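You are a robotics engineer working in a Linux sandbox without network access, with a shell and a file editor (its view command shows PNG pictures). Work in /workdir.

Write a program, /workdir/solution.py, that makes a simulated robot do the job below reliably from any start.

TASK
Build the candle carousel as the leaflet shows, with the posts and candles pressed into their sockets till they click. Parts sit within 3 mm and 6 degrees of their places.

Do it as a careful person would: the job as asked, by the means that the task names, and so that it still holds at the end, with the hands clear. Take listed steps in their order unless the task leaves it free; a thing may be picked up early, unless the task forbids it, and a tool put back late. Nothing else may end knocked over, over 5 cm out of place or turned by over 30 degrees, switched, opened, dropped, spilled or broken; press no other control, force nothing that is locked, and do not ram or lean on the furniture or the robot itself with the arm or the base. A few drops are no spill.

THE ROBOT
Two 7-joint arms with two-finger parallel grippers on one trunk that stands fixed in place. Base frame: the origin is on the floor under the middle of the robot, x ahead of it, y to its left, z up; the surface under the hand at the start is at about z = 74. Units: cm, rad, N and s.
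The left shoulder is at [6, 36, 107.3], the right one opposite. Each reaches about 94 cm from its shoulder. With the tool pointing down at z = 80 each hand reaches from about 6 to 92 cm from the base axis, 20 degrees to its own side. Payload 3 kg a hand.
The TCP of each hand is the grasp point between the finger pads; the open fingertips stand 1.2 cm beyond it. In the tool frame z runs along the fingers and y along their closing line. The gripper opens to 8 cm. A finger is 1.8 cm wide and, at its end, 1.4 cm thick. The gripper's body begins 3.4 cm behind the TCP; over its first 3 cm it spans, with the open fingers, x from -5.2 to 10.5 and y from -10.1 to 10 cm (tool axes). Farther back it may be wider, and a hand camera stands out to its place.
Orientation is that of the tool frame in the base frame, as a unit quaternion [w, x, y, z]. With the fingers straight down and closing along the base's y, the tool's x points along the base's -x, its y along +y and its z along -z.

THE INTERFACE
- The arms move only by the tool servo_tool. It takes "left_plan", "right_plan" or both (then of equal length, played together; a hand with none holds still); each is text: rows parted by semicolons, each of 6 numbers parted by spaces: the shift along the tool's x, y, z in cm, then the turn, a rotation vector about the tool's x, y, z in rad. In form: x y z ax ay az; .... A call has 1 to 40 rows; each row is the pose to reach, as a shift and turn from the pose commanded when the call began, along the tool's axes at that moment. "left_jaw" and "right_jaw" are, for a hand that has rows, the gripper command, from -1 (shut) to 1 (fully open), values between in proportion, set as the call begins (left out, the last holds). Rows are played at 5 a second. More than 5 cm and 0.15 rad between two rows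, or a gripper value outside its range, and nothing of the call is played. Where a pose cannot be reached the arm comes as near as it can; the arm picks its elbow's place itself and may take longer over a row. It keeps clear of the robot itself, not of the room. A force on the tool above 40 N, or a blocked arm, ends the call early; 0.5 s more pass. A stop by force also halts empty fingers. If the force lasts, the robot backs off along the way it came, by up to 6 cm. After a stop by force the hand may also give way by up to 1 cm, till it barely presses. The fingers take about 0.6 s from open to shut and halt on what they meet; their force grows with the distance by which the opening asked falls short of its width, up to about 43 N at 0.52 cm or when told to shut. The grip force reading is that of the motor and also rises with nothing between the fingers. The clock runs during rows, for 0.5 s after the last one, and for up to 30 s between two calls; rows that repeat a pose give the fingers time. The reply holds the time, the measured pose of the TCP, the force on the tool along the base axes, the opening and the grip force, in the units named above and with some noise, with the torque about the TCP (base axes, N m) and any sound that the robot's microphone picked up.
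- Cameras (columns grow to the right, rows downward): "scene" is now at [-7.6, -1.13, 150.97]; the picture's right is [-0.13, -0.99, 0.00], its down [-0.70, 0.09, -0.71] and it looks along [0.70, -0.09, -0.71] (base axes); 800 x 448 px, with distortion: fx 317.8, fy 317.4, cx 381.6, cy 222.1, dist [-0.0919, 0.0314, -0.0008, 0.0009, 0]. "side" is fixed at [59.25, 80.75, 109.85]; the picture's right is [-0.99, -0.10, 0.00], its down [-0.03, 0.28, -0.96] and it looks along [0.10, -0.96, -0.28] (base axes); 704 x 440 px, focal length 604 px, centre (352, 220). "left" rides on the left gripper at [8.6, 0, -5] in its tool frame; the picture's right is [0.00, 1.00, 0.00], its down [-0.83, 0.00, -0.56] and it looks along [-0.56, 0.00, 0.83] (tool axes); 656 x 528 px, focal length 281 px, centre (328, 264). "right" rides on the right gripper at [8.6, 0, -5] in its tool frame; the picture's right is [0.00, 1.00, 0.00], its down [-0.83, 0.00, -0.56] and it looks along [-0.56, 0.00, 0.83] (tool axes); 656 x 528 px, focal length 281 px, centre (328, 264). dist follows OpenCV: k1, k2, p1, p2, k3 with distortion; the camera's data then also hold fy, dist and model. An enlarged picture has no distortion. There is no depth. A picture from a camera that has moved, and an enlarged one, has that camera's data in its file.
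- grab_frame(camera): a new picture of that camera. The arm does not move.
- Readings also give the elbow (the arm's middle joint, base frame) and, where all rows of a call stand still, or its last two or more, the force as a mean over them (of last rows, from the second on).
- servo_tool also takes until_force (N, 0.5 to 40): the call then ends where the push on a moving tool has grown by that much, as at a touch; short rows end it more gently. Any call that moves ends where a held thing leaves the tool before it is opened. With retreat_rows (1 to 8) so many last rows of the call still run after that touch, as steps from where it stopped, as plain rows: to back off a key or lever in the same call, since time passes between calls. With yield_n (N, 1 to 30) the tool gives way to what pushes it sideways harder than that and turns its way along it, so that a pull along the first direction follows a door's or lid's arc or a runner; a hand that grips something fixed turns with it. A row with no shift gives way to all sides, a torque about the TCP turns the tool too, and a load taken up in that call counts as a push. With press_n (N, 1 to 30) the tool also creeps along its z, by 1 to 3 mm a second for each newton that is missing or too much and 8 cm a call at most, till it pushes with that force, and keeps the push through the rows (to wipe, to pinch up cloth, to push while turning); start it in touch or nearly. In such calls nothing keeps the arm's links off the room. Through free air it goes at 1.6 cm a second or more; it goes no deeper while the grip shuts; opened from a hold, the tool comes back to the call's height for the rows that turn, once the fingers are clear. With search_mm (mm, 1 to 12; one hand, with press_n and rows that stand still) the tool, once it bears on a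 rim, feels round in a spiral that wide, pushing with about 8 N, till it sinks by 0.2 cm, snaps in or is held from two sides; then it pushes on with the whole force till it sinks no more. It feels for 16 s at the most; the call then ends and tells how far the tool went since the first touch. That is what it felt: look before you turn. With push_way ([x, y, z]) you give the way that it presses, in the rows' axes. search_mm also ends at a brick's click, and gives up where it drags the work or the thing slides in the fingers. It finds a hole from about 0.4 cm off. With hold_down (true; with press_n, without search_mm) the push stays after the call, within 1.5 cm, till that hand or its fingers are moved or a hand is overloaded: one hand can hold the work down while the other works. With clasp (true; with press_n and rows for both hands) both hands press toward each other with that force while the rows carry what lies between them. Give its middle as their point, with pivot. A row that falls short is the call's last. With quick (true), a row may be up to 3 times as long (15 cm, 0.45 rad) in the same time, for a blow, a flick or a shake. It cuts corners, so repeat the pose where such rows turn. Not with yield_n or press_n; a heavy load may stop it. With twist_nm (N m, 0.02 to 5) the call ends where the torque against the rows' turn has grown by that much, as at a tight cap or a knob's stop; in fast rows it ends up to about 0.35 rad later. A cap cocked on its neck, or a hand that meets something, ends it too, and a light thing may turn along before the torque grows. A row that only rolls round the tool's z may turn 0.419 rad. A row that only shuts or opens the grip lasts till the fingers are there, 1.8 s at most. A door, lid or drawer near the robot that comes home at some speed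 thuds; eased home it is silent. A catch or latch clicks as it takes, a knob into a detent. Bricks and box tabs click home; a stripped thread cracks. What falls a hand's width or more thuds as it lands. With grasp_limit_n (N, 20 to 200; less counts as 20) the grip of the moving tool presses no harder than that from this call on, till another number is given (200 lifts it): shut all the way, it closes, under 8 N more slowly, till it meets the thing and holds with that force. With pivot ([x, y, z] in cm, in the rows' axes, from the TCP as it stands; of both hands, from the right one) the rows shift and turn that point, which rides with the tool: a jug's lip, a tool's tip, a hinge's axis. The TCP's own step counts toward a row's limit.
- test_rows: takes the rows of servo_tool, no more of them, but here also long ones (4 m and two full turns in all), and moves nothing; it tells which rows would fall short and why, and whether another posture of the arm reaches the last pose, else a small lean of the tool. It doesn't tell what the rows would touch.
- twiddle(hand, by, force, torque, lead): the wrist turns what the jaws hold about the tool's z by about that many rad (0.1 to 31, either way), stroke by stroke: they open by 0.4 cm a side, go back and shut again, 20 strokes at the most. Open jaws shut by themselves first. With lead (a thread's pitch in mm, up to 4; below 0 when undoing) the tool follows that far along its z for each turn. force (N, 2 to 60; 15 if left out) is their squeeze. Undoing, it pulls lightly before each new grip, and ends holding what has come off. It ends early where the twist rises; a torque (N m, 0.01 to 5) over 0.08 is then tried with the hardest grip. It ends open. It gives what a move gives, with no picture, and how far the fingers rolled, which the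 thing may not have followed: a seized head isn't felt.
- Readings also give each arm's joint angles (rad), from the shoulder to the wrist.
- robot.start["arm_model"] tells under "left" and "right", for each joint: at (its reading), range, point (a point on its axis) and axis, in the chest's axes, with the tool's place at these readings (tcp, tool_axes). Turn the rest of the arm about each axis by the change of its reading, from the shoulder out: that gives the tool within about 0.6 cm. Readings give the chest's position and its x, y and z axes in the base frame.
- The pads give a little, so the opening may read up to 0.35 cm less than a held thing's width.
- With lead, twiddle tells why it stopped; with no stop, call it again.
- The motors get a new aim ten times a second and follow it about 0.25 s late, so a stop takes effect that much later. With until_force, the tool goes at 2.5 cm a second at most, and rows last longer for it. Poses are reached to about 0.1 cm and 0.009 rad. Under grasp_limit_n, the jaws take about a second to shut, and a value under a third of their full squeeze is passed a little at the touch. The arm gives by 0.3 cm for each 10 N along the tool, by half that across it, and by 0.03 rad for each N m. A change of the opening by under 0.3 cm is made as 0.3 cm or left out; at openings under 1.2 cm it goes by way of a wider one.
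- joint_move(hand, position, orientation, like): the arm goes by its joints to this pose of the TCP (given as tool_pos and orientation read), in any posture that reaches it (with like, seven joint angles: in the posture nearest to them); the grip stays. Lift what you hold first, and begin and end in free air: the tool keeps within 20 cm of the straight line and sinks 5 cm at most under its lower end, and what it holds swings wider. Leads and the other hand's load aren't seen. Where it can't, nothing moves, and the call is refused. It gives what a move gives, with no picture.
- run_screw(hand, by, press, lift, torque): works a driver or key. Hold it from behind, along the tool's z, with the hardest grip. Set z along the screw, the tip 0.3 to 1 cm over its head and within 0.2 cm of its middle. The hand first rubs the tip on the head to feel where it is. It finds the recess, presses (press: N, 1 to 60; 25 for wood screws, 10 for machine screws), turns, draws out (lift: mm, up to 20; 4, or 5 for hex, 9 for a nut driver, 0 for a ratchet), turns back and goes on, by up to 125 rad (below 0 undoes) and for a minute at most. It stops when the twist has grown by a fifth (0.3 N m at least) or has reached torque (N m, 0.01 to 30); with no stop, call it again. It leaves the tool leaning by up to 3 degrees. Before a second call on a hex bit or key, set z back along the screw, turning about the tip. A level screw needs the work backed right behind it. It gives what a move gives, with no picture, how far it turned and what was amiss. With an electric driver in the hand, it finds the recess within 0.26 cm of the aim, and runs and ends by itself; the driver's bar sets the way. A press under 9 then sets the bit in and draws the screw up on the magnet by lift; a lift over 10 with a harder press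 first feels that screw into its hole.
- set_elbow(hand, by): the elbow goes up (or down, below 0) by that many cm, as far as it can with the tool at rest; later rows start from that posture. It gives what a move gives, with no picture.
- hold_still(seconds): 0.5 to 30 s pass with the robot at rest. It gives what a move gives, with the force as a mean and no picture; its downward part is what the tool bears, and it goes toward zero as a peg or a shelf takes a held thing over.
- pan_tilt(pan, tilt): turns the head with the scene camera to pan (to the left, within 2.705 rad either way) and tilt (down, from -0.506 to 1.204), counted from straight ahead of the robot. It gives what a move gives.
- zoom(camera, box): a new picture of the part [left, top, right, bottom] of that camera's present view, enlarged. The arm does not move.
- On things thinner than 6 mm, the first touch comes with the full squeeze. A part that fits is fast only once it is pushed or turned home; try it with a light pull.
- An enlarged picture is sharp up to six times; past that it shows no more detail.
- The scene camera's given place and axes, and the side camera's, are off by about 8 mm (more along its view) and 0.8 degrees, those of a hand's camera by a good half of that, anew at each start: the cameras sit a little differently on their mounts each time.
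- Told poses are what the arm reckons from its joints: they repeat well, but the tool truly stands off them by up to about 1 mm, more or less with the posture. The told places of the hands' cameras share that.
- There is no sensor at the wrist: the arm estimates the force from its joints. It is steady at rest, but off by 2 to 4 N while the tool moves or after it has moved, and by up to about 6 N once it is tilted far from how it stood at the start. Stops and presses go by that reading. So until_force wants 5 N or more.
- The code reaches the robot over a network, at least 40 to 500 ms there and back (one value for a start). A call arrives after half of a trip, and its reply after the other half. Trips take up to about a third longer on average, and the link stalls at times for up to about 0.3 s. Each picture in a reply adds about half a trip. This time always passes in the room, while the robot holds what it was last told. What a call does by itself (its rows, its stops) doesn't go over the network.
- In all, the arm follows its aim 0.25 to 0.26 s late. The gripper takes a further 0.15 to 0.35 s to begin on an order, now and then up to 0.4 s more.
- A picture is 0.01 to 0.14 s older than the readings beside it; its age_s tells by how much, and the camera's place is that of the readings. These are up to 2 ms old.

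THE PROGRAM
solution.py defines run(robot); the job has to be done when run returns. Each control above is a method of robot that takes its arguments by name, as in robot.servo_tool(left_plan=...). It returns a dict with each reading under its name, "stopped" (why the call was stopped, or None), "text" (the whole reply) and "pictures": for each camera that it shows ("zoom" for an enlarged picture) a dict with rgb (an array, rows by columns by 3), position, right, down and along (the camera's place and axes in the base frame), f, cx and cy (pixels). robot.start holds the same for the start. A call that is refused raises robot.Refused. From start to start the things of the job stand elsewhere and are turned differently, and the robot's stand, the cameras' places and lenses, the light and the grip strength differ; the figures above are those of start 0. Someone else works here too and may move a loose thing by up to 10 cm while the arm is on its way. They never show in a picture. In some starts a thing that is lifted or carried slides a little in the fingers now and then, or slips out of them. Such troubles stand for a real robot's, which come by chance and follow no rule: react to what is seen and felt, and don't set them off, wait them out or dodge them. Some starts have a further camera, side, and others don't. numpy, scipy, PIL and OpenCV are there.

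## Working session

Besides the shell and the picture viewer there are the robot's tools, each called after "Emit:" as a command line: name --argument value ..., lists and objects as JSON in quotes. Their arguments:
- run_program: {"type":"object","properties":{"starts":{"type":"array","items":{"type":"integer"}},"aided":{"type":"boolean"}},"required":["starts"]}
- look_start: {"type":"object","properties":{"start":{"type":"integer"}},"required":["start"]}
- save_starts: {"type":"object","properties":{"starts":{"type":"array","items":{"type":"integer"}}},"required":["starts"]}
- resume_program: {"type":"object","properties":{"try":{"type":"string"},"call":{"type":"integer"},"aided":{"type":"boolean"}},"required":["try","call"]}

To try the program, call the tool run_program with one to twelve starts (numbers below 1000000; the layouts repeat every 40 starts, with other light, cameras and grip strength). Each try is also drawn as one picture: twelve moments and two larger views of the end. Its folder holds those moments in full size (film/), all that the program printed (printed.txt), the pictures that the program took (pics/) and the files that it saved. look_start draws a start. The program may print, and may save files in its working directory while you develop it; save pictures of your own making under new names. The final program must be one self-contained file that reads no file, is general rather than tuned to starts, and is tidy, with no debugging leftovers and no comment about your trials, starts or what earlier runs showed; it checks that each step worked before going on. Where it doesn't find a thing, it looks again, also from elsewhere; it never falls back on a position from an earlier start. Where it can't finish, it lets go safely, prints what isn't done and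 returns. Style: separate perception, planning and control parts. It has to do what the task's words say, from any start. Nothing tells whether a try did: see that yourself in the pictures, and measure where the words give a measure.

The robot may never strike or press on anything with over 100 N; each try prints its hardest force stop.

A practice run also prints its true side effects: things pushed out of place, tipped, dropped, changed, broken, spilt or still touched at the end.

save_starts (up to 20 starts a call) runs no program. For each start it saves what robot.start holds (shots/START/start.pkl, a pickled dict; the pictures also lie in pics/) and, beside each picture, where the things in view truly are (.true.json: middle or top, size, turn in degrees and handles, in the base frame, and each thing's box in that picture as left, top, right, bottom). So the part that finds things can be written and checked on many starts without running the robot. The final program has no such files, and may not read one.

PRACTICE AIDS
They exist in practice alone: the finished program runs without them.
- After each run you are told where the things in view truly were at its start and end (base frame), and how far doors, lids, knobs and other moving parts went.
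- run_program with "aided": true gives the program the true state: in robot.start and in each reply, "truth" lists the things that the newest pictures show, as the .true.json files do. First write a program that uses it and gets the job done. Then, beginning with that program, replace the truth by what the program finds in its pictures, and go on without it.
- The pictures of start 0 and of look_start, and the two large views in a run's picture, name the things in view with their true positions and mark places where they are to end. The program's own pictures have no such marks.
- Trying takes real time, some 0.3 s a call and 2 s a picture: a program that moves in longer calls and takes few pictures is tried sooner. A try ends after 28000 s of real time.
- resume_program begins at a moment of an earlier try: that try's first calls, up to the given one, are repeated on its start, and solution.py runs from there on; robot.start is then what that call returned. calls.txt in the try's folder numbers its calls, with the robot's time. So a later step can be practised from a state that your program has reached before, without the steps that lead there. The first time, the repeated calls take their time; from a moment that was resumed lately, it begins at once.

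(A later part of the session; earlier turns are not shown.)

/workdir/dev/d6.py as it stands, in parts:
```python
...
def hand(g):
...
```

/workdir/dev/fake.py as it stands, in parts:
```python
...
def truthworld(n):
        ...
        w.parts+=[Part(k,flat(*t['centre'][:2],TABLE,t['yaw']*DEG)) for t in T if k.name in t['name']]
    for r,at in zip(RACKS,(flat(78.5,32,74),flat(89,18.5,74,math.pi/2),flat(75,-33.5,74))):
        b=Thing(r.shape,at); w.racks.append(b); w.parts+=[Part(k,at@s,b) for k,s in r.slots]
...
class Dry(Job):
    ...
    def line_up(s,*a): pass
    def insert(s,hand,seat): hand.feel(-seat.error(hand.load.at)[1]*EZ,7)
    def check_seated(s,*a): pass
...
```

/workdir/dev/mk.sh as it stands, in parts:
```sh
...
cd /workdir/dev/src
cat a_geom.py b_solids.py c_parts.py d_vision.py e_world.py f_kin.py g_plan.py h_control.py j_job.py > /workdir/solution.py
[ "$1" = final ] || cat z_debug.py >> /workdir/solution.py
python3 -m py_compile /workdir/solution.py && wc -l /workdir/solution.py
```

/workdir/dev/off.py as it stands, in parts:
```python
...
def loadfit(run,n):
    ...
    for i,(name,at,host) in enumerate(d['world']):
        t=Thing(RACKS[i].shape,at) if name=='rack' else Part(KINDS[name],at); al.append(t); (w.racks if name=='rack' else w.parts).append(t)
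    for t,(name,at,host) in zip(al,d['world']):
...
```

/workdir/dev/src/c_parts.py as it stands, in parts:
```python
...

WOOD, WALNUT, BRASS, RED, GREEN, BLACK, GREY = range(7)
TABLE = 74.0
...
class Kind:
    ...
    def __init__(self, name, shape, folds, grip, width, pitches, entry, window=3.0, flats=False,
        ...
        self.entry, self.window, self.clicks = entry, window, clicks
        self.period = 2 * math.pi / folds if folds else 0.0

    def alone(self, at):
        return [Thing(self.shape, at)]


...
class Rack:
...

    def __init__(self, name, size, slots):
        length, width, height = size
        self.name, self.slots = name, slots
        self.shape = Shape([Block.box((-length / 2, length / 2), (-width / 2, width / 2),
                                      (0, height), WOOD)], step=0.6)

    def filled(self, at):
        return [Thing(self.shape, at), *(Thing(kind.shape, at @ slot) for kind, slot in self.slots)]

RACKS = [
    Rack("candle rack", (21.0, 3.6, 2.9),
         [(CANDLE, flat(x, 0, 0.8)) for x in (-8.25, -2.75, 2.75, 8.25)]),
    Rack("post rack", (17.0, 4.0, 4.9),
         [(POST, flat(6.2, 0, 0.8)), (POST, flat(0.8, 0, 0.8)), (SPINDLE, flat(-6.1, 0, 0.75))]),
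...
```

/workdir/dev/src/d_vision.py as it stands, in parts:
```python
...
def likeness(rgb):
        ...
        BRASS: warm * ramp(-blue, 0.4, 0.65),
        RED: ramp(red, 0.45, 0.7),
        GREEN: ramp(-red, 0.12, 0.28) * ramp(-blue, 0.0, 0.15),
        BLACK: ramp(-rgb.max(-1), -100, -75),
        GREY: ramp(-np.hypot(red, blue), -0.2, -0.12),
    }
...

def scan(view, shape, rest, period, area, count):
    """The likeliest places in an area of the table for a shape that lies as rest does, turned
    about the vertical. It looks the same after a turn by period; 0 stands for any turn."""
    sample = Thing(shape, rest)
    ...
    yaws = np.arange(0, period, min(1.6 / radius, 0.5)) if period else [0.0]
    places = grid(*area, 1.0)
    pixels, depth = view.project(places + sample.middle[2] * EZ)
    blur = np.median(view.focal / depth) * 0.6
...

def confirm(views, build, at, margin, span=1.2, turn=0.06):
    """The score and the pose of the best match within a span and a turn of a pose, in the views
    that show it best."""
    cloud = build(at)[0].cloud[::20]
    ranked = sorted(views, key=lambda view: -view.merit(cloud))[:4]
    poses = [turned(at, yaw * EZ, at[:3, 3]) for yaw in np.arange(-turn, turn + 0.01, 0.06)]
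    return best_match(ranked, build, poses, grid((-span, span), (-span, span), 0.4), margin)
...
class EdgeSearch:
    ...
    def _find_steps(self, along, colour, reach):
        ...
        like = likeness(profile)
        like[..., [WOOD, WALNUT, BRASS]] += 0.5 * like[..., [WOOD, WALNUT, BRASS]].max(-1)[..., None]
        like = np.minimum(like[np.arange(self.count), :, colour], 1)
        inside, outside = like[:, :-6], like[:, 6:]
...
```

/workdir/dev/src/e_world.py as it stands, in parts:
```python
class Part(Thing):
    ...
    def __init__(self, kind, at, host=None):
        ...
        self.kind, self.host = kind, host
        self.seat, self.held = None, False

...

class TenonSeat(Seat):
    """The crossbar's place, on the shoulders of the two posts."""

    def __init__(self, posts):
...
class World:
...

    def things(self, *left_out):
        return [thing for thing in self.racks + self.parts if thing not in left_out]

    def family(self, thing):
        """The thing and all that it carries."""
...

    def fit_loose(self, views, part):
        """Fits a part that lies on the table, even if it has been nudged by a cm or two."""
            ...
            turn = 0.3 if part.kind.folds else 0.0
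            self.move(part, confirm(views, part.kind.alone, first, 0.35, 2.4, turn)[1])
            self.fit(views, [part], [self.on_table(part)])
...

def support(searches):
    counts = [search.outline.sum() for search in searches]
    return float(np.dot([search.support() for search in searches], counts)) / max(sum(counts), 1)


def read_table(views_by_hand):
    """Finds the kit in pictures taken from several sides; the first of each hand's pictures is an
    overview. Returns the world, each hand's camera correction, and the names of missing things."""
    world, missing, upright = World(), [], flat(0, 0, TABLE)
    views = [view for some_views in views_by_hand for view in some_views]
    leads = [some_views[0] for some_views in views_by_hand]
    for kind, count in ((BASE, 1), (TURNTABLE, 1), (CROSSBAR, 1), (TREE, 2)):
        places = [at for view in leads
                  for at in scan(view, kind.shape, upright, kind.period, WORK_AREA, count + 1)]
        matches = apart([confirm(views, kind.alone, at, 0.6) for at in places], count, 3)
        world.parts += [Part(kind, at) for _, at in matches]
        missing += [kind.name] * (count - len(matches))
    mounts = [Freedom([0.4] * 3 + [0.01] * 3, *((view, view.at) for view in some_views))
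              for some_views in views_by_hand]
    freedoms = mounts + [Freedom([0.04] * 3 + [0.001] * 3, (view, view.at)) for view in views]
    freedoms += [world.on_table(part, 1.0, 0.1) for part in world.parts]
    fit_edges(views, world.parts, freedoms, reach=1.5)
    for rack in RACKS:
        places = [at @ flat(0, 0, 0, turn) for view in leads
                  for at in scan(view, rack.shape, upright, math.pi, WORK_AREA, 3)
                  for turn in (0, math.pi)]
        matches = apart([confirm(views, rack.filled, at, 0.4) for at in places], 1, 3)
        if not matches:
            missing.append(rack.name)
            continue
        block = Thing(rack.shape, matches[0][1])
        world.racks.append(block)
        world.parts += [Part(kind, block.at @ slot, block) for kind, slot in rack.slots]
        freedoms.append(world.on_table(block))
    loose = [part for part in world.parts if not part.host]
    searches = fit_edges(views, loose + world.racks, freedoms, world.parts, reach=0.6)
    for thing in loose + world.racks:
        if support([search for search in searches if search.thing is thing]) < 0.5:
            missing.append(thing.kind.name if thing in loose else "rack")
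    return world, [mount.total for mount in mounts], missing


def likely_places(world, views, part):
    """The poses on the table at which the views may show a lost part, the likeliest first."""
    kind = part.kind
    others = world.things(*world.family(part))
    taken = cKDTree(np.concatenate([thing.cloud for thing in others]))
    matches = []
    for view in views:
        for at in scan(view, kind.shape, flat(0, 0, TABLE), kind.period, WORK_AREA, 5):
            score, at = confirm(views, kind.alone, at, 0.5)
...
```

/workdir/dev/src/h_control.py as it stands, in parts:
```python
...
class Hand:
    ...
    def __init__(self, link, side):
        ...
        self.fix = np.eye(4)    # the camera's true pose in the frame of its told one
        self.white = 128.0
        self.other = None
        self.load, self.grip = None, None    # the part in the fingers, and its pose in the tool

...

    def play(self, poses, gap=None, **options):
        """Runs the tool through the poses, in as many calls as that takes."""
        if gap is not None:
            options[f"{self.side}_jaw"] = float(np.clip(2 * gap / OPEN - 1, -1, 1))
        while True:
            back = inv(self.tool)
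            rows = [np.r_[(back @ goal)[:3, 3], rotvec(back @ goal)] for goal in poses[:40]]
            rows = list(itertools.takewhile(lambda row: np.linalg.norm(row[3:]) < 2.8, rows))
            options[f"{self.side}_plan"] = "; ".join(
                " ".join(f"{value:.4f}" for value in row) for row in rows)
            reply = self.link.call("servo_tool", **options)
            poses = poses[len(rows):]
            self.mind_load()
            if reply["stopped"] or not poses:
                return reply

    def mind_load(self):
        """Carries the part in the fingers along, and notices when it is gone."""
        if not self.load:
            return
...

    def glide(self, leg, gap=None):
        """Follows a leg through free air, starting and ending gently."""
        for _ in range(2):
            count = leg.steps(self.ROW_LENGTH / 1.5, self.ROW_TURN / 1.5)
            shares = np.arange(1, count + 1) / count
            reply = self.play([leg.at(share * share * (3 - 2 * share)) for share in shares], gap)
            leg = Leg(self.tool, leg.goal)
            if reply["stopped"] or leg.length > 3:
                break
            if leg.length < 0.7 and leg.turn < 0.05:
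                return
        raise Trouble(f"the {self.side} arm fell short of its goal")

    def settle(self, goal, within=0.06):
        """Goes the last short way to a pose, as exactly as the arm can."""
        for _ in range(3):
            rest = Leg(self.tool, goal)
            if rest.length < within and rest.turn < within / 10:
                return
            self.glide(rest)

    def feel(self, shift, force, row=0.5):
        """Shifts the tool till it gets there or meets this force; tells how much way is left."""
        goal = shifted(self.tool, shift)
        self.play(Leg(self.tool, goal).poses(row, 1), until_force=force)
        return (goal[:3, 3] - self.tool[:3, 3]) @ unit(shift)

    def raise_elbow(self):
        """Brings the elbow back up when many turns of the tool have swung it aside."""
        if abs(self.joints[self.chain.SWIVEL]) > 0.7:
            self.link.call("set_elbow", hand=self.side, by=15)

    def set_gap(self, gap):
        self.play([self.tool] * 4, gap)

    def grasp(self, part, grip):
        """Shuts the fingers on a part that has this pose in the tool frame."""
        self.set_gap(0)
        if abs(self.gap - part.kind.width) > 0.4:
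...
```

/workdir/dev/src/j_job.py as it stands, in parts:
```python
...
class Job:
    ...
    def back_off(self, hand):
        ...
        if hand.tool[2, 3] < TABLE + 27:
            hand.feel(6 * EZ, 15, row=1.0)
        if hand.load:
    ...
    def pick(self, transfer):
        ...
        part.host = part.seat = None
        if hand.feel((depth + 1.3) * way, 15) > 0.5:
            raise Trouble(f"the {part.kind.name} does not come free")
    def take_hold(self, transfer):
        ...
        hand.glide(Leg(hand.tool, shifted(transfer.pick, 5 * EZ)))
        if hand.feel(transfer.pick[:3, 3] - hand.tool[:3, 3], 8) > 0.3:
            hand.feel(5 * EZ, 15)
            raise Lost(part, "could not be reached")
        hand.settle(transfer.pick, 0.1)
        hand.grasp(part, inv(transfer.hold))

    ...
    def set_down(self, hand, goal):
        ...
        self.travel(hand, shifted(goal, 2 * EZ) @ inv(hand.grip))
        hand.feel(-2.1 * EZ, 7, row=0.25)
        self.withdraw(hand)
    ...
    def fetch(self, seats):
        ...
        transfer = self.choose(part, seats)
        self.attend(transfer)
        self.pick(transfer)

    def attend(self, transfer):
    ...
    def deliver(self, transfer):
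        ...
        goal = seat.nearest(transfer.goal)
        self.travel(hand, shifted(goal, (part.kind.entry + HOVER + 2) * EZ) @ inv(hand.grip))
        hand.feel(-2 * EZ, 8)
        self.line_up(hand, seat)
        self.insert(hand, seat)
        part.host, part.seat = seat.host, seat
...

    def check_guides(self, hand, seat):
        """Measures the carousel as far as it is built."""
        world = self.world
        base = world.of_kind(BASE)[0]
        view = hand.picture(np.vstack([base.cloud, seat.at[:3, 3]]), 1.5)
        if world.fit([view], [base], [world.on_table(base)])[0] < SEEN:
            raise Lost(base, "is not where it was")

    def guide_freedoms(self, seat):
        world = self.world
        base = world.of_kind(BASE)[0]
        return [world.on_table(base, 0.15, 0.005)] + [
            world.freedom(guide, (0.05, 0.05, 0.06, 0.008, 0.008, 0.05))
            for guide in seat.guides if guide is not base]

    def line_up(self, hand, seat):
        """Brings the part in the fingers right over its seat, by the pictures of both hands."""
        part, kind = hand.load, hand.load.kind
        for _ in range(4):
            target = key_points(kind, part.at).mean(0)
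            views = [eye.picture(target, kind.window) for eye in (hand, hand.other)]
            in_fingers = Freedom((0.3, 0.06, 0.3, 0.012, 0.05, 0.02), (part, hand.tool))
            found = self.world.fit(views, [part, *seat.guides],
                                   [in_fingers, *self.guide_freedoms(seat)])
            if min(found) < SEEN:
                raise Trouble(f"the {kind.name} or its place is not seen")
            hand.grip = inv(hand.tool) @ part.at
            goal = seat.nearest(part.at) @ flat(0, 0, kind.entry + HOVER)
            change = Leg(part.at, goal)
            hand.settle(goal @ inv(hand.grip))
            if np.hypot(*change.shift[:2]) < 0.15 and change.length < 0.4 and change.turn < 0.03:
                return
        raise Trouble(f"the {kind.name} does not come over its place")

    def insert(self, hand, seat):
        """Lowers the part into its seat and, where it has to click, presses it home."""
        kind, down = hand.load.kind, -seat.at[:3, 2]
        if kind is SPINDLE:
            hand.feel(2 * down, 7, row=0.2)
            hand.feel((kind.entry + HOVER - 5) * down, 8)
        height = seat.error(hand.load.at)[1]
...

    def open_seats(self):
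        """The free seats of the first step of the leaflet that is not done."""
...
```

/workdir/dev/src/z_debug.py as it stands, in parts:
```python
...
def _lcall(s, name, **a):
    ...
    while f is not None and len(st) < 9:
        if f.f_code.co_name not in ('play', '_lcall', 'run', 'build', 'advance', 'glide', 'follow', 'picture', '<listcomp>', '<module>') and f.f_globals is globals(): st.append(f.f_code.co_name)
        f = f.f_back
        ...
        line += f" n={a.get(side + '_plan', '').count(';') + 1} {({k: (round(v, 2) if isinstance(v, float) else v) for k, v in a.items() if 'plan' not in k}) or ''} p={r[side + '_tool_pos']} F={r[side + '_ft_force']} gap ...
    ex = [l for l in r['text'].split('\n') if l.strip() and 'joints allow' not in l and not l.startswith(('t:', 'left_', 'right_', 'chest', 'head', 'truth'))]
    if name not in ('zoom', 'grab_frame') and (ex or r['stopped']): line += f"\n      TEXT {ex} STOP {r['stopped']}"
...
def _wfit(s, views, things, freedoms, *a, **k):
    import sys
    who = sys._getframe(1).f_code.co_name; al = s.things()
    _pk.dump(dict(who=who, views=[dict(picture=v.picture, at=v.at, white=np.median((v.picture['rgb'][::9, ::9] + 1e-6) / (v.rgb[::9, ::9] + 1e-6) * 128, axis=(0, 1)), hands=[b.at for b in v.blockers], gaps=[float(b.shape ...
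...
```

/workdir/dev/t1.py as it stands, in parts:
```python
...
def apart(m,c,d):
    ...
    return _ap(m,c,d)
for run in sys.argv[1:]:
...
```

View /workdir/view/a.png

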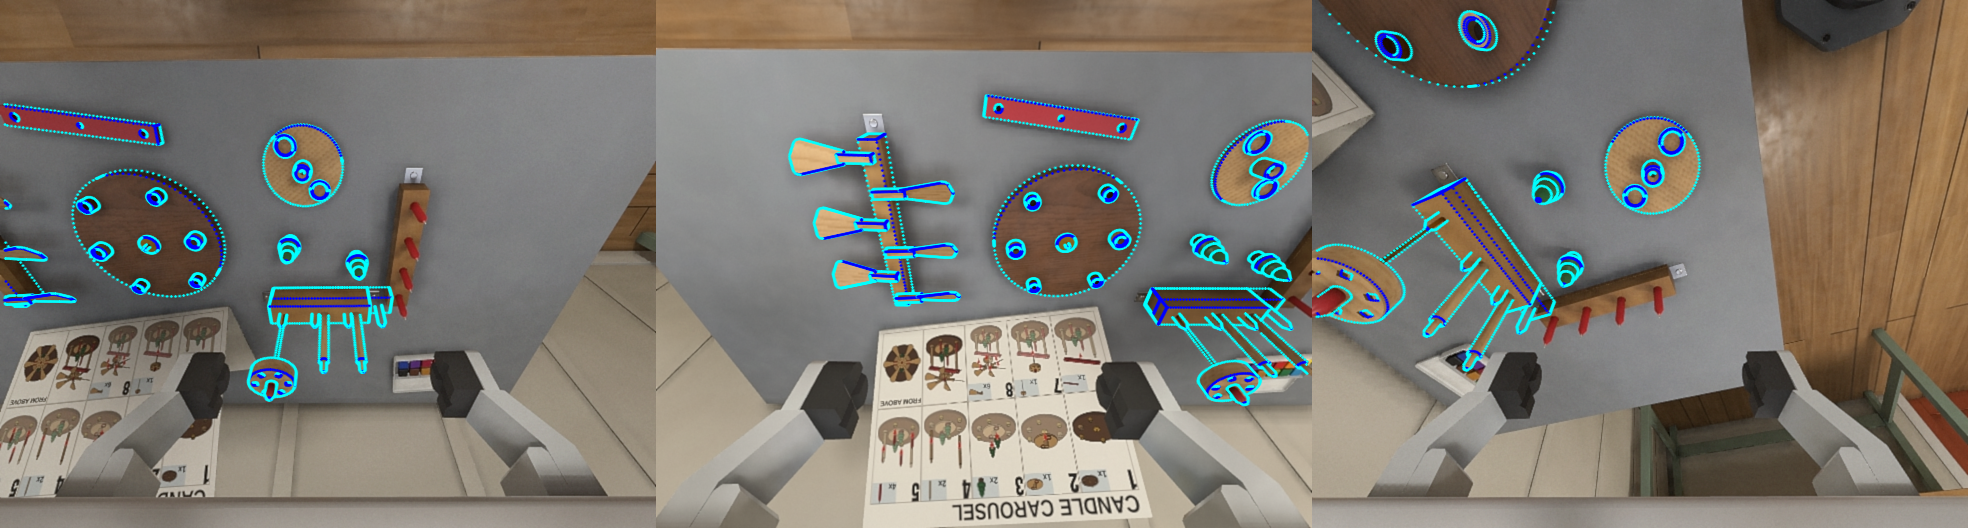

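```bash
cd /workdir; cat > dev/t2.py <<'E'
exec(open('/workdir/dev/off.py').read())
def fmt(ms): return ' '.join('%.2f(%.1f %.1f %.0f)'%(sc,*at[:2,3],yaw_of(at)/DEG) for sc,at in ms)
_ap=apart
def apart(m,c,d):
    print('   ',fmt(_ap(m,c+3,d))); return _ap(m,c,d)
for run in ('011_start1','011_start0'):
    VV=loadsurvey(run); t=time.time()
    for r in RACKS:
        scan(VV[0][0] if r is not RACKS[2] else VV[1][0],r.shape,flat(0,0,TABLE),math.pi,WORK_AREA,3); print(time.time()-t)
v=loadsurvey('011_start1')[0][0]; L=likeness(cv2.GaussianBlur(v.rgb,(0,0),.6))
sheet([np.clip(v.rgb,0,255).astype(np.uint8)[...,::-1],(L[...,[2,1,0]]*255).astype(np.uint8)])
E
python3 dev/t2.py
```

```text
    0.59(90.0 17.0 95) 0.54(91.0 20.0 77) 0.45(85.0 -32.0 146) 0.44(82.0 -30.0 146) 0.43(79.0 32.0 0) 0.41(90.0 24.0 112)
0.8283801078796387
    0.76(89.0 19.0 94) 0.43(89.0 15.0 94) 0.42(77.0 32.0 0) 0.42(83.0 -31.0 147) 0.39(69.0 14.0 147) 0.39(54.0 -1.0 73)
1.4299068450927734
    0.65(75.0 -34.0 0) 0.51(79.0 -34.0 0) 0.50(89.0 20.0 91) 0.49(71.0 -34.0 0) 0.47(67.0 -34.0 70) 0.45(92.0 21.0 77)
2.4126343727111816
    0.61(90.0 17.0 95) 0.50(89.0 20.0 86) 0.46(93.0 19.0 77) 0.45(79.0 32.0 0) 0.43(90.0 23.0 112) 0.37(82.0 -30.0 146)
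0.8154430389404297
    0.78(89.0 18.0 94) 0.44(77.0 32.0 0) 0.43(89.0 14.0 94) 0.39(81.0 32.0 0) 0.39(66.0 20.0 115) 0.39(94.0 22.0 157)
1.4157731533050537
    0.68(76.0 -34.0 0) 0.50(72.0 -34.0 0) 0.49(80.0 -34.0 0) 0.49(54.0 -43.0 91) 0.45(88.0 18.0 91) 0.45(91.0 20.0 77)
2.4655730724334717
```

View /workdir/view/a.png

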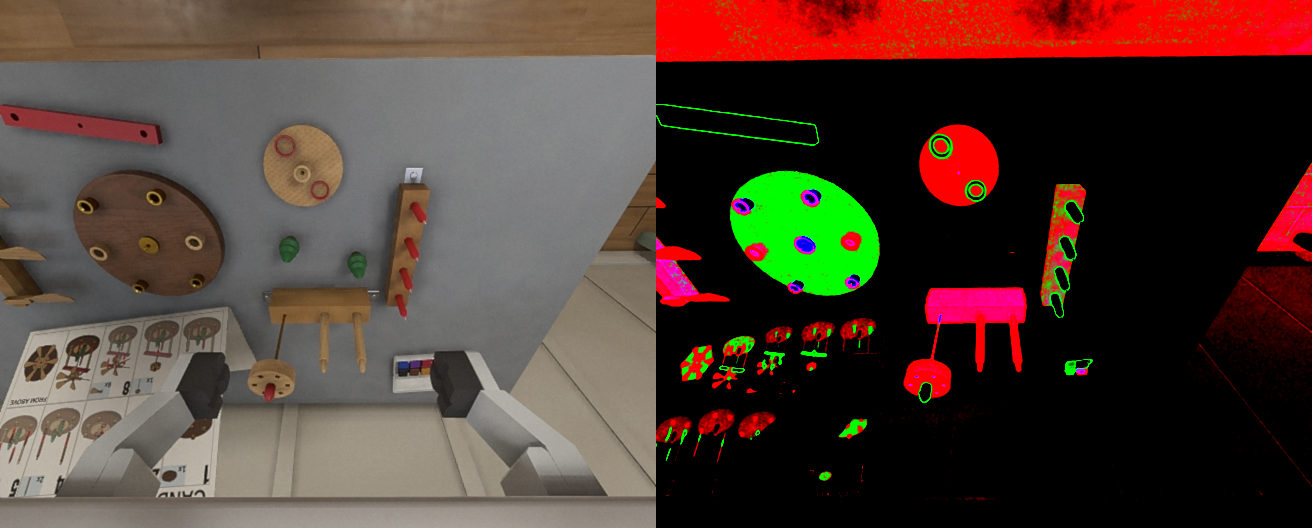

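```bash
cd /workdir/dev/src; python3 - <<'E'
p='c_parts.py'; s=open(p).read()
s=s.replace("WOOD, WALNUT, BRASS, RED, GREEN, BLACK, GREY = range(7)","WOOD, WALNUT, BRASS, TIMBER, RED, GREEN, GREY = range(7)    # TIMBER is wood of any shade")
s=s.replace("(0, height), WOOD)], step=0.6)","(0, height), TIMBER)], step=0.6)")
a=s.index('    Rack("candle rack"'); b=s.index('    Rack("post rack"'); c=s.index("]\n\nOPEN")
s=s[:a]+s[b:c]+s[a:b]+s[c:]
open(p,'w').write(s)

p='d_vision.py'; s=open(p).read()
s=s.replace("        BLACK: ramp(-rgb.max(-1), -100, -75),\n","")
s=s.replace("        RED: ramp(red","        TIMBER: warm * ramp(-blue, 0.13, 0.23),\n        RED: ramp(red")
s=s.replace('''def scan(view, shape, rest, period, area, count):
    """The likeliest places in an area of the table for a shape that lies as rest does, turned
    about the vertical. It looks the same after a turn by period; 0 stands for any turn."""''','''def scan(view, shape, rest, period, places, count):
    """The likeliest of these places for a shape that lies as rest does, turned about the
    vertical. It looks the same after a turn by period; 0 stands for any turn."""''')
s=s.replace("    places = grid(*area, 1.0)\n","")
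s=s.replace('''        like[..., [WOOD, WALNUT, BRASS]] += 0.5 * like[..., [WOOD, WALNUT, BRASS]].max(-1)[..., None]
''','''        like[..., :RED] += 0.5 * like[..., :RED].max(-1, keepdims=True)
        like[..., BRASS] = np.maximum(like[..., BRASS], 0.5 * like[..., RED])    # it mirrors
''')
open(p,'w').write(s)

p='e_world.py'; s=open(p).read()
s=s.replace('''    def family(self, thing):''','''    def bare_places(self, *left_out):
        """Places on the table, one cm apart, that no known thing stands on."""
        places = grid(*WORK_AREA, 1.0)
        feet = [[0, 0, 0], *(point for thing in self.things(*left_out) for point in thing.cloud
                             if point[2] < TABLE + 0.5)]
        return places[cKDTree(feet).query(places + TABLE * EZ)[0] > 0.9]

    def family(self, thing):''')
s=s.replace('''        places = [at for view in leads
                  for at in scan(view, kind.shape, upright, kind.period, WORK_AREA, count + 1)]
''','''        bare = world.bare_places()
        places = [at for view in leads
                  for at in scan(view, kind.shape, upright, kind.period, bare, count + 1)]
''')
s=s.replace('''        places = [at @ flat(0, 0, 0, turn) for view in leads
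                  for at in scan(view, rack.shape, upright, math.pi, WORK_AREA, 3)
                  for turn in (0, math.pi)]
''','''        bare = world.bare_places()
        places = [at @ flat(0, 0, 0, turn) for view in leads for turn in rack.turns
                  for at in scan(view, rack.shape, upright, math.pi, bare, 4)]
''')
s=s.replace('''    searches = fit_edges(views, loose + world.racks, freedoms, world.parts, reach=0.6)
    for thing in loose + world.racks:
        if support([search for search in searches if search.thing is thing]) < 0.5:
            missing.append(thing.kind.name if thing in loose else "rack")
''','''    fit_edges(views, loose + world.racks, freedoms, world.parts, reach=0.6)
    for part in world.parts:
        best = sorted(views, key=lambda view: -view.merit(part.cloud[::20]))[:4]
        if support([EdgeSearch(view, part, world.things(), 0) for view in best]) < 0.4:
            missing.append(part.kind.name)
''')
s=s.replace('''def support(searches):
''','''def support(searches):
    searches = [search for search in searches if search.count]
''')
s=s.replace("scan(view, kind.shape, flat(0, 0, TABLE), kind.period, WORK_AREA, 5)","scan(view, kind.shape, flat(0, 0, TABLE), kind.period, bare, 5)")
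s=s.replace("    matches = []\n    for view in views:","    bare, matches = world.bare_places(*world.family(part)), []\n    for view in views:")
open(p,'w').write(s)

p='c_parts.py'; s=open(p).read()
s=s.replace('''    def __init__(self, name, size, slots):
        length, width, height = size
        self.name, self.slots = name, slots
''','''    def __init__(self, name, size, slots):
        length, width, height = size
        self.name, self.slots = name, slots
        self.turns = (0, math.pi) if len({kind for kind, _ in slots}) > 1 else (0,)
''')
open(p,'w').write(s)
E
cd /workdir; python3 - <<'E'
p='dev/off.py'; s=open(p).read()
s=s.replace("Thing(RACKS[i].shape,at)","Thing(min(RACKS,key=lambda r:abs(r.shape.bounds[1,0]-(8.5 if at[0,3]>85 else 13 if at[1,3]<0 else 10.5))).shape,at)")
s=s.replace("    out=[]\n","    out=[]\n    if run.startswith('006'):\n        d=pickle.load(open(f'/workdir/runs/{run}/survey.pkl','rb')); return [[View(p,white=table_colour(View(q[0]))) for p in q] for q in(d[:6],d[6:])]\n")
open(p,'w').write(s)
p='dev/fake.py'; s=open(p).read()
s=s.replace("(flat(78.5,32,74),flat(89,18.5,74,math.pi/2),flat(75,-33.5,74))","(flat(89,18.5,74,math.pi/2),flat(75,-33.5,74),flat(78.5,32,74))")
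open(p,'w').write(s)
p='dev/t1.py'; s=open(p).read()
s=s.replace("print('   ',fmt(_ap(m,c+3,d)))","print(' | ',fmt(_ap(m,c+1,d)),end='')").replace("print(run,m,'%.0fs'%(time.time()-t))","print('\\n',run,m,'%.0fs'%(time.time()-t),np.array([support([EdgeSearch(v,p,w.things(),0) for v in sorted(VV[0]+VV[1],key=lambda v:-v.merit(p.cloud[::20]))[:4]]) for p in w.parts]))")
open(p,'w').write(s)
E
(python3 dev/t1.py 006_start2 006_start3 006_start4 > view/f1.txt 2>&1 &); python3 dev/t1.py 011_start1 011_start0 006_start5; sleep 5; cat view/f1.txt
```

```text
 |  0.59(77.0 -7.8 97) 0.24(73.6 -9.4 128) |  0.24(66.0 17.0 122) 0.10(92.2 23.8 149) |  0.54(60.0 -11.0 83) |  0.31(77.2 13.6 3) 0.28(80.6 24.6 -3) |  0.50(89.0 18.4 91) 0.13(76.6 32.0 0) |  0.46(75.2 -33.6 0) 0.18(76.8 31.6 0) |  0.60(78.6 32.0 0) 0.34(84.0 32.0 0)
 011_start1 [] 32s [0.9  0.86 0.89 0.83 0.91 0.93 0.92 0.71 0.84 0.89 0.87 0.89 0.88 0.87 0.97 0.98 0.98 0.98]
 |  0.58(77.0 -5.2 82) 0.22(73.6 -4.0 54) |  0.24(65.0 21.4 102) 0.13(86.8 34.8 81) |  0.45(58.6 -2.0 89) |  0.34(78.8 19.2 -3) 0.28(77.0 24.2 0) 0.00(76.2 15.8 3) |  0.46(89.0 18.6 91) 0.13(80.2 32.0 3) |  0.46(75.0 -33.6 0) 0.19(76.8 31.6 0) |  0.62(78.6 32.0 0) 0.33(84.2 32.4 0)
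 011_start0 [] 31s [0.88 0.78 0.89 0.83 0.85 0.91 0.91 0.63 0.83 0.87 0.87 0.87 0.87 0.83 0.95 0.98 0.97 0.97]
 |  0.45(76.4 -4.6 85) 0.21(80.4 -4.0 114) |  0.25(67.6 17.0 85) 0.10(90.6 33.8 173) |  0.54(58.6 -0.2 89) 0.42(58.6 -3.8 86) |  0.30(82.6 24.0 3) 0.28(79.6 14.8 0) |  0.48(89.0 18.4 91) 0.13(76.6 31.6 177) |  0.42(75.0 -33.6 0) 0.20(76.8 31.6 3) |  0.62(78.6 32.0 0) 0.35(73.8 32.0 3)
 006_start5 [] 30s [0.89 0.87 0.89 0.89 0.84 0.87 0.93 0.7  0.85 0.89 0.87 0.87 0.89 0.85 0.97 0.98 0.98 0.98]
 |  0.53(79.4 -8.4 94) 0.22(76.0 -10.0 124) |  0.14(65.8 20.8 115) 0.09(93.0 23.0 166) |  0.45(60.2 -19.0 96) 0.26(58.8 -13.2 96) |  0.24(77.6 24.4 0) 0.19(81.2 17.4 3) -0.00(86.2 17.2 3) |  0.52(89.0 18.6 91) 0.13(88.4 25.2 -23) |  0.47(75.2 -33.6 0) 0.18(76.8 31.6 3) |  0.61(78.6 32.4 0) 0.24(88.2 27.8 151)
 006_start2 [] 31s [0.89 0.83 0.55 0.9  0.84 0.93 0.92 0.63 0.86 0.91 0.89 0.89 0.89 0.86 0.98 0.98 0.98 0.98]
 |  0.45(75.4 -8.0 90) 0.18(79.0 -8.8 60) |  0.24(64.4 12.6 115) 0.10(89.6 31.8 166) |  0.48(57.8 -10.4 83) 0.28(58.8 -5.4 79) |  0.25(68.8 23.4 3) 0.24(76.2 8.0 3) |  0.52(89.0 18.6 91) 0.13(80.2 32.0 3) |  0.46(75.2 -33.6 0) 0.20(79.2 31.6 0) |  0.63(78.6 32.4 0) 0.34(84.2 32.4 0)
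 006_start3 [] 31s [0.9  0.89 0.84 0.84 0.82 0.86 0.94 0.69 0.86 0.91 0.9  0.89 0.9  0.87 0.97 0.98 0.98 0.98]
 |  0.56(78.2 -8.0 107) 0.22(81.6 -6.0 136) |  0.19(66.0 18.6 132) 0.11(78.8 35.8 102) |  0.42(60.2 -9.2 89) 0.32(59.8 -6.2 89) |  0.26(81.2 17.0 -3) 0.25(80.6 24.0 -3) 0.00(78.6 13.4 -3) |  0.48(89.0 18.6 91) 0.14(76.6 32.0 177) |  0.47(75.2 -33.6 0) 0.21(77.2 32.0 3) |  0.63(78.6 32.0 0) 0.33(84.2 32.4 0)
 006_start4 [] 29s [0.9  0.87 0.91 0.85 0.88 0.93 0.93 0.67 0.85 0.9  0.88 0.88 0.89 0.86 0.97 0.98 0.98 0.98]
```

```bash
cd /workdir/dev/src; python3 - <<'E'
p='e_world.py'; s=open(p).read()
a=s.index("def read_table("); b=s.index("def likely_places(")
s=s[:a]+'''def read_table(views_by_hand):
    """Finds the kit in pictures taken from several sides; the first of each hand's pictures is an
    overview. Returns the world, each hand's camera correction, and the names of missing things."""
    world, missing = World(), []
    views = [view for some_views in views_by_hand for view in some_views]
    mounts = [Freedom([0.4] * 3 + [0.01] * 3, *((view, view.at) for view in some_views))
              for some_views in views_by_hand]
    freedoms = mounts + [Freedom([0.04] * 3 + [0.001] * 3, (view, view.at)) for view in views]

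    def find(model, period, turns, count, margin):
        bare = world.bare_places()
        places = [at @ flat(0, 0, 0, turn) for lead, *_ in views_by_hand
                  for at in scan(lead, model.shape, flat(0, 0, TABLE), period, bare, count + 2)
                  for turn in turns]
        matches = apart([confirm(views, model.things, at, margin) for at in places], count, 3)
        missing.extend([model.name] * (count - len(matches)))
        return [at for _, at in matches]

    def find_loose(kind, count, margin):
        for at in find(kind, kind.period, [0], count, margin):
            world.parts.append(Part(kind, at))
            freedoms.append(world.on_table(world.parts[-1], 1.0, 0.1))

    def adjust(reach):
        loose = [part for part in world.parts if not part.host]
        fit_edges(views, loose + world.racks, freedoms, world.parts, reach)

    find_loose(BASE, 1, 0.6)
    adjust(1.5)
    for rack in RACKS:
        for at in find(rack, math.pi, rack.turns, 1, 0.4):
            block = Thing(rack.shape, at)
            world.racks.append(block)
            world.parts += [Part(kind, at @ slot, block) for kind, slot in rack.slots]
            freedoms.append(world.on_table(block))
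    adjust(0.8)
    for kind, count in ((CROSSBAR, 1), (TURNTABLE, 1), (TREE, 2)):
        find_loose(kind, count, 0.4)
    adjust(0.8)
    for part in world.parts:
        if support([EdgeSearch(view, part, world.things(), 0)
                    for view in best_views(views, part)]) < 0.4:
            missing.append(part.kind.name)
    return world, [mount.total for mount in mounts], missing


'''+s[b:]
s=s.replace("kind.alone","kind.things")
open(p,'w').write(s)
p='c_parts.py'; s=open(p).read()
s=s.replace("def alone(","def things(").replace("def filled(","def things(")
open(p,'w').write(s)
p='d_vision.py'; s=open(p).read()
s=s.replace('''    cloud = build(at)[0].cloud[::20]
    ranked = sorted(views, key=lambda view: -view.merit(cloud))[:4]
''','''    ranked = best_views(views, build(at)[0])
''').replace('''def confirm(''','''def best_views(views, thing):
    cloud = thing.cloud[::20]
    return sorted(views, key=lambda view: -view.merit(cloud))[:4]


def confirm(''')
open(p,'w').write(s)
E
cd /workdir; sed -i "s/co_name=='read_table'/co_name=='find'/" dev/t1.py
(python3 dev/t1.py 006_start2 006_start3 006_start4 > view/f1.txt 2>&1 &); python3 dev/t1.py 011_start1 011_start0 006_start5; sleep 5; cat view/f1.txt
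```

```text
 |  0.59(77.0 -7.8 97) 0.24(73.6 -9.4 128) |  0.51(89.0 18.4 91) 0.13(76.6 31.6 177) |  0.46(75.2 -33.6 0) 0.18(76.8 31.6 0) |  0.60(78.6 32.0 0) 0.22(91.2 20.0 74) |  0.55(60.4 -10.6 83) 0.42(60.0 -13.8 83) |  0.33(66.0 16.6 122) 0.09(92.4 15.8 153) |  0.39(80.4 24.6 -3) 0.36(77.4 14.0 0)
 011_start1 [] 38s [0.9  0.93 0.92 0.71 0.84 0.89 0.87 0.89 0.88 0.87 0.97 0.98 0.98 0.98 0.89 0.86 0.91 0.83]
 |  0.58(77.0 -5.2 82) 0.22(73.6 -4.0 54) |  0.46(89.0 18.6 91) 0.13(76.6 32.0 177) |  0.47(75.0 -33.6 0) 0.19(76.8 31.6 0) |  0.64(78.6 32.0 0) 0.23(90.8 20.0 74) |  0.56(58.6 -2.0 89) |  0.29(65.0 21.4 102) 0.11(86.8 35.4 71) |  0.37(78.6 19.6 -3) 0.31(77.0 24.6 3) 0.01(76.2 16.8 3)
 011_start0 [] 35s [0.88 0.91 0.91 0.63 0.83 0.87 0.87 0.87 0.87 0.83 0.95 0.98 0.97 0.97 0.89 0.78 0.83 0.85]
 |  0.45(76.4 -4.6 85) 0.21(80.4 -4.0 114) |  0.48(89.0 18.4 91) 0.13(76.6 31.6 177) |  0.42(75.0 -34.0 0) 0.20(77.2 32.0 3) |  0.61(78.6 32.0 0) 0.33(84.2 32.0 0) |  0.57(58.6 -0.2 89) 0.39(58.6 -3.8 89) |  0.34(67.6 16.6 81) 0.09(89.6 31.8 170) |  0.38(79.4 14.6 3) 0.37(82.4 23.8 -3)
 006_start5 [] 38s [0.89 0.87 0.93 0.7  0.85 0.89 0.87 0.87 0.89 0.85 0.97 0.98 0.98 0.98 0.89 0.87 0.84 0.89]
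 |  0.53(79.4 -8.4 94) 0.22(76.0 -10.0 124) |  0.52(89.0 18.6 91) 0.13(89.0 25.8 -26) |  0.46(75.2 -33.6 0) 0.18(76.8 31.6 3) |  0.61(78.4 32.0 0) 0.24(88.2 27.8 151) |  0.55(59.6 -17.0 96) 0.27(59.0 -10.2 96) |  0.29(65.6 20.4 119) 0.13(89.2 31.8 170) |  0.32(81.0 17.0 3) 0.32(77.4 24.0 0)
 006_start2 [] 37s [0.9  0.93 0.92 0.63 0.86 0.91 0.89 0.89 0.89 0.86 0.98 0.98 0.98 0.98 0.84 0.83 0.84 0.9 ]
 |  0.45(75.4 -8.0 90) 0.19(72.0 -8.8 119) |  0.52(89.0 18.6 91) 0.14(76.6 32.0 177) |  0.48(75.0 -33.6 0) 0.20(78.8 31.6 0) |  0.63(78.4 32.0 0) 0.24(91.6 19.2 89) |  0.55(58.0 -10.6 83) 0.33(58.6 -5.2 86) |  0.37(64.4 12.6 115) 0.09(92.0 24.2 149) |  0.32(68.6 23.4 3) 0.27(76.0 8.0 3)
 006_start3 [] 35s [0.9  0.86 0.94 0.69 0.86 0.91 0.9  0.89 0.9  0.87 0.97 0.98 0.98 0.98 0.84 0.89 0.84 0.82]
 |  0.56(78.2 -8.0 107) 0.25(74.6 -8.0 77) |  0.48(89.4 18.6 91) 0.14(76.6 32.0 177) |  0.47(75.2 -33.6 0) 0.21(77.2 32.0 3) |  0.63(78.6 32.0 0) 0.24(88.2 27.8 151) |  0.62(60.0 -9.0 89) |  0.34(66.0 18.4 122) 0.11(86.4 35.0 71) |  0.33(80.0 23.6 -3) 0.31(81.0 17.0 3)
 006_start4 [] 39s [0.9  0.93 0.93 0.67 0.85 0.9  0.88 0.88 0.89 0.86 0.97 0.98 0.98 0.98 0.91 0.87 0.88 0.85]
```

```bash
cd /workdir; grep -A3 'insert<' runs/011_start0/log.txt | grep -v 'None zoom\|withdraw' | sed 's/the force on the tool changed.*//; s/ q=.*//; s/servo left feel<insert<deliver//' | grep -v '^--' | sed -n '17,34p' | cut -c1-150; grep -h 'snap\|heard' runs/011_start*/log.txt | cut -c1-40 | sort | uniq -c
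cd dev/src; python3 - <<'E'
p='h_control.py'; s=open(p).read()
s=s.replace('''        self.white = 128.0
''','''        self.white = 128.0
        self.aim = self.tool    # the pose that the arm was last told, which rows are counted from
''')
a=s.index("    def play("); b=s.index("    def mind_load(")
s=s[:a]+'''    def play(self, poses, gap=None, **options):
        """Runs the tool through the poses, in as many calls as that takes."""
        if gap is not None:
            options[f"{self.side}_jaw"] = float(np.clip(2 * gap / OPEN - 1, -1, 1))
        while True:
            back = inv(self.aim)
            rows = [np.r_[(back @ goal)[:3, 3], rotvec(back @ goal)] for goal in poses[:40]]
            rows = list(itertools.takewhile(lambda row: np.linalg.norm(row[3:]) < 2.8, rows))
            options[f"{self.side}_plan"] = "; ".join(
                " ".join(f"{value:.4f}" for value in row) for row in rows)
            reply = self.link.call("servo_tool", **options)
            lag = Leg(poses[len(rows) - 1], self.tool)
            self.aim = self.tool if reply["stopped"] else lag.at(0.3 * (lag.length < 0.35))
            poses = poses[len(rows):]
            self.mind_load()
            if reply["stopped"] or not poses:
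                return reply

'''+s[b:]
a=s.index("    def glide("); b=s.index("    def raise_elbow(")
s=s[:a]+'''    def glide(self, leg, gap=None):
        """Follows a leg through free air, starting and ending gently."""
        for _ in range(2):
            count = leg.steps(self.ROW_LENGTH / 1.5, self.ROW_TURN / 1.5)
            shares = np.arange(1, count + 1) / count
            reply = self.play([leg.at(share * share * (3 - 2 * share)) for share in shares], gap)
            leg = Leg(self.tool, leg.goal)
            if leg.length < 0.5 and leg.turn < 0.04 and not reply["stopped"]:
                return
            self.aim = self.tool
            if reply["stopped"] or leg.length > 3:
                break
        raise Trouble(f"the {self.side} arm fell short of its goal")

    def feel(self, goal, force, row=0.5):
        """Goes slowly to a pose, unless it meets this force; tells how much of the way is left."""
        leg = Leg(self.aim, goal)
        reply = self.play(leg.poses(row, 0.04), until_force=force)
        left = (goal[:3, 3] - self.tool[:3, 3]) @ unit(leg.shift)
        if reply["stopped"] and leg.length > 0.1:
            self.aim = leg.at(1 - left / leg.length)
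        return left

    def shift(self, way, force, row=0.5):
        return self.feel(shifted(self.aim, way), force, row)

    def wiggle(self, way):
        """Feels round in a small spiral till the part in the fingers sinks along the way."""
        push_way = [float(value) for value in way @ self.aim[:3, :3]]
        self.play([self.aim] * 2, press_n=8, search_mm=3, push_way=push_way)
        self.aim = self.tool

    def press(self, way, force):
        """Pushes with this force; tells whether something was heard to click."""
        self.shift((0.9 + force / 15) * way, force, row=0.15)
        return any(sound in self.link.readings["text"] for sound in ("snap", "click"))

'''+s[b:]
s=s.replace("self.play([self.tool] * 4, gap)","self.play([self.aim] * 4, gap)")
open(p,'w').write(s)

p='j_job.py'; s=open(p).read()
s=s.replace("hand.feel(6 * EZ, 15, row=1.0)","hand.shift(6 * EZ, 15, row=1.0)").replace("hand.feel((depth + 1.3) * way, 15)","hand.shift((depth + 1.3) * way, 15)")
s=s.replace('''        if hand.feel(transfer.pick[:3, 3] - hand.tool[:3, 3], 8) > 0.3:
            hand.feel(5 * EZ, 15)
            raise Lost(part, "could not be reached")
        hand.settle(transfer.pick, 0.1)
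''','''        if hand.feel(transfer.pick, 8) > 0.3:
            raise Lost(part, "could not be reached")
''')
s=s.replace("hand.feel(-2.1 * EZ, 7, row=0.25)","hand.shift(-2.1 * EZ, 7, row=0.25)")
s=s.replace('''        hand.feel(-2 * EZ, 8)
        self.line_up(hand, seat)
''','''        self.attend(transfer)
        self.line_up(hand, seat)
''').replace("(part.kind.entry + HOVER + 2) * EZ","(part.kind.entry + HOVER + 1.5) * EZ")
a=s.index("    def check_guides("); b=s.index("    def open_seats(")
s=s[:a]+'''    def check_guides(self, hand, seat):
        """Measures the carousel as far as it is built."""
        world = self.world
        base = world.of_kind(BASE)[0]
        view = hand.picture(np.vstack([base.cloud, seat.at[:3, 3]]), 1.5)
        if world.fit_loose([view], base) < SEEN:
            raise Lost(base, "is not where it was")

    def line_up(self, hand, seat):
        """Brings the part in the fingers right over its seat, by the pictures of both hands."""
        part, kind = hand.load, hand.load.kind
        hand.shift(-1.5 * EZ, 7)
        for _ in range(4):
            target = key_points(kind, part.at).mean(0)
            views = [eye.picture(target, kind.window) for eye in (hand, hand.other)]
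            in_fingers = Freedom((0.3, 0.06, 0.3, 0.012, 0.05, 0.02), (part, hand.tool))
            if self.world.fit_at_seat(views, part, in_fingers, seat) < SEEN:
                raise Trouble(f"the {kind.name} or its place is not seen")
            hand.grip = inv(hand.tool) @ part.at
            goal = seat.nearest(part.at) @ flat(0, 0, kind.entry + HOVER)
            change = Leg(part.at, goal)
            if hand.feel(goal @ inv(hand.grip), 7) > 0.3:
                hand.shift(0.7 * EZ, 15)
            elif np.hypot(*change.shift[:2]) < 0.2 and change.length < 0.4 and change.turn < 0.03:
                return
        raise Trouble(f"the {kind.name} does not come over its place")

    def insert(self, hand, seat):
        """Lowers the part into its seat and, where it has to click, presses it home."""
        part, kind, down = hand.load, hand.load.kind, -seat.at[:3, 2]

        def lower_to(height, row):
            """Tells whether the part got down to about this height above its seat."""
            for stuck in (False, True):
                if stuck:
                    hand.wiggle(down)
                hand.shift((seat.error(part.at)[1] - height + 0.5) * down, 7, row)
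                if seat.error(part.at)[1] < height + kind.proud:
                    return True
            return False

        marks = ((kind.entry - 1.2, 0.15), (2.6, 0.5), (0, 0.15)) if kind is SPINDLE else ((0, 0.15),)
        if not all(lower_to(*mark) for mark in marks):
            hand.shift(-(kind.entry + HOVER - seat.error(part.at)[1]) * down, 15)
            raise Trouble(f"the {kind.name} does not go in")
        part.clicked = kind.clicks and any(hand.press(down, force) for force in (26, 34))

    def check_seated(self, hand, part):
        """Makes sure that a part that was let go of sits in its seat."""
        seat, kind, world = part.seat, part.kind, self.world
        views = [eye.picture(part.cloud, 1.5) for eye in (hand, hand.other)]
        fits = []
        for at in (seat.nearest(part.at), part.at):
            world.move(part, at)
            play = world.freedom(part, (0.15, 0.15, 0.3, 0.03, 0.03, 0.08))
            fits.append((world.fit_at_seat(views, part, play, seat), part.at))
            if fits[-1][0] > 0.8:
                break
        found, at = max(fits, key=lambda fit: fit[0])
        world.move(part, at)
        print(kind.name, round(found, 2), np.round(seat.error(part.at), 2), part.clicked or '')
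        if found < SEEN:
            raise Lost(part, "is not in its place")
        if not seat.holds(part.at) or kind.clicks and not part.clicked:
            part.seat = None
            raise Trouble(f"the {kind.name} does not sit right")

'''+s[b:]
open(p,'w').write(s)

p='e_world.py'; s=open(p).read()
s=s.replace("self.seat, self.held = None, False","self.seat, self.held, self.clicked = None, False, False")
s=s.replace('''

class TenonSeat''','''
    def holds(self, at):
        side, height, lean, turn = self.error(at)
        return max(side, abs(height)) < 0.27 and max(lean, abs(turn)) < 5 * DEG


class TenonSeat''')
s=s.replace('''    def fit_loose(''','''    def fit_at_seat(self, views, part, freedom, seat):
        """Fits a part together with its seat's guides; tells how well the worst of them is seen."""
        base = self.of_kind(BASE)[0]
        freedoms = [freedom, self.on_table(base, 0.15, 0.005)]
        freedoms += [self.freedom(guide, (0.05, 0.05, 0.06, 0.008, 0.008, 0.05))
                     for guide in seat.guides if guide is not base]
        return min(self.fit(views, [part, *seat.guides], freedoms))

    def fit_loose(''')
open(p,'w').write(s)

p='c_parts.py'; s=open(p).read()
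s=s.replace('''        self.period = 2''','''        self.proud = 0.45 if clicks else 0.25    # how high it may stand under a light push
        self.period = 2''')
open(p,'w').write(s)
p='../fake.py'; s=open(p).read()
s=s.replace("hand.feel(-seat.error","hand.shift(-seat.error")
open(p,'w').write(s)
p='z_debug.py'; s=open(p).read()
s=s.replace("who = sys._getframe(1).f_code.co_name;","who = sys._getframe(1).f_code.co_name; who = sys._getframe(2).f_code.co_name if who.startswith('fit_') else who;")
s=s.replace("('play', '_lcall',","('play', 'shift', '_lcall',").replace("'joints allow' not in l","'joints allow' not in l and 'stops so far' not in l")
open(p,'w').write(s)
E
cd /workdir; python3 dev/fake.py 0 1; dev/mk.sh
```

```text
203 t=427.7  n=19 {'until_force': 28} p=[67.09, 7.87, 81.99] F=[0.6, -0.8, 0.1] gap=1.12
      TEXT ["stopped in row 12 (left hand): 
226 t=471.6  n=18 {'until_force': 7} p=[56.95, -3.13, 81.06] F=[2.4, 0.5, 0.9] gap=1.12
      TEXT ["stopped in row 17 (left hand): 
227 t=474.9  n=18 {'until_force': 28} p=[57.0, -3.1, 80.95] F=[1.5, 0.9, 2.0] gap=1.12
      TEXT ['heard: snap', "stopped in row 12 (left hand): 
251 t=521.7  n=18 {'until_force': 7} p=[74.43, 0.89, 82.11] F=[1.4, -0.7, 1.1] gap=1.12
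      TEXT ["stopped in row 10 (left hand): 
252 t=526.5  n=18 {'until_force': 28} p=[74.57, 0.81, 80.89] F=[-8.5, 3.3, 25.4] gap=1.12
      TEXT ['heard: snap'] STOP None
281 t=591.1  n=18 {'until_force': 7} p=[64.42, -9.9, 81.1] F=[2.4, -0.9, 1.1] gap=1.12
      TEXT ["stopped in row 15 (left hand): 
282 t=594.4  n=19 {'until_force': 28} p=[64.56, -10.05, 80.95] F=[0.7, 0.2, 1.2] gap=1.12
      TEXT ['heard: snap', "stopped in row 12 (left hand): 
313 t=658.3  n=21 {'until_force': 7} p=[66.01, -1.18, 90.96] F=[1.7, -0.8, 2.0] gap=2.16
      TEXT ["stopped in row 20 (left hand): 
      6       TEXT ['heard: snap', "stopped in r
      1       TEXT ['heard: snap'] STOP None
the right hand finds no place to look from
0 calls 145 rows 982 minslack 0.35 swivel 0.62 worst (np.float64(1.0033153097076595), 'candle') site [65. -2.] 32s
1 calls 255 rows 1929 minslack 0.09 swivel 1.21 worst (np.float64(6.679868686253023), 'vane') site [65. -2.] 45s
2000 /workdir/solution.py
```

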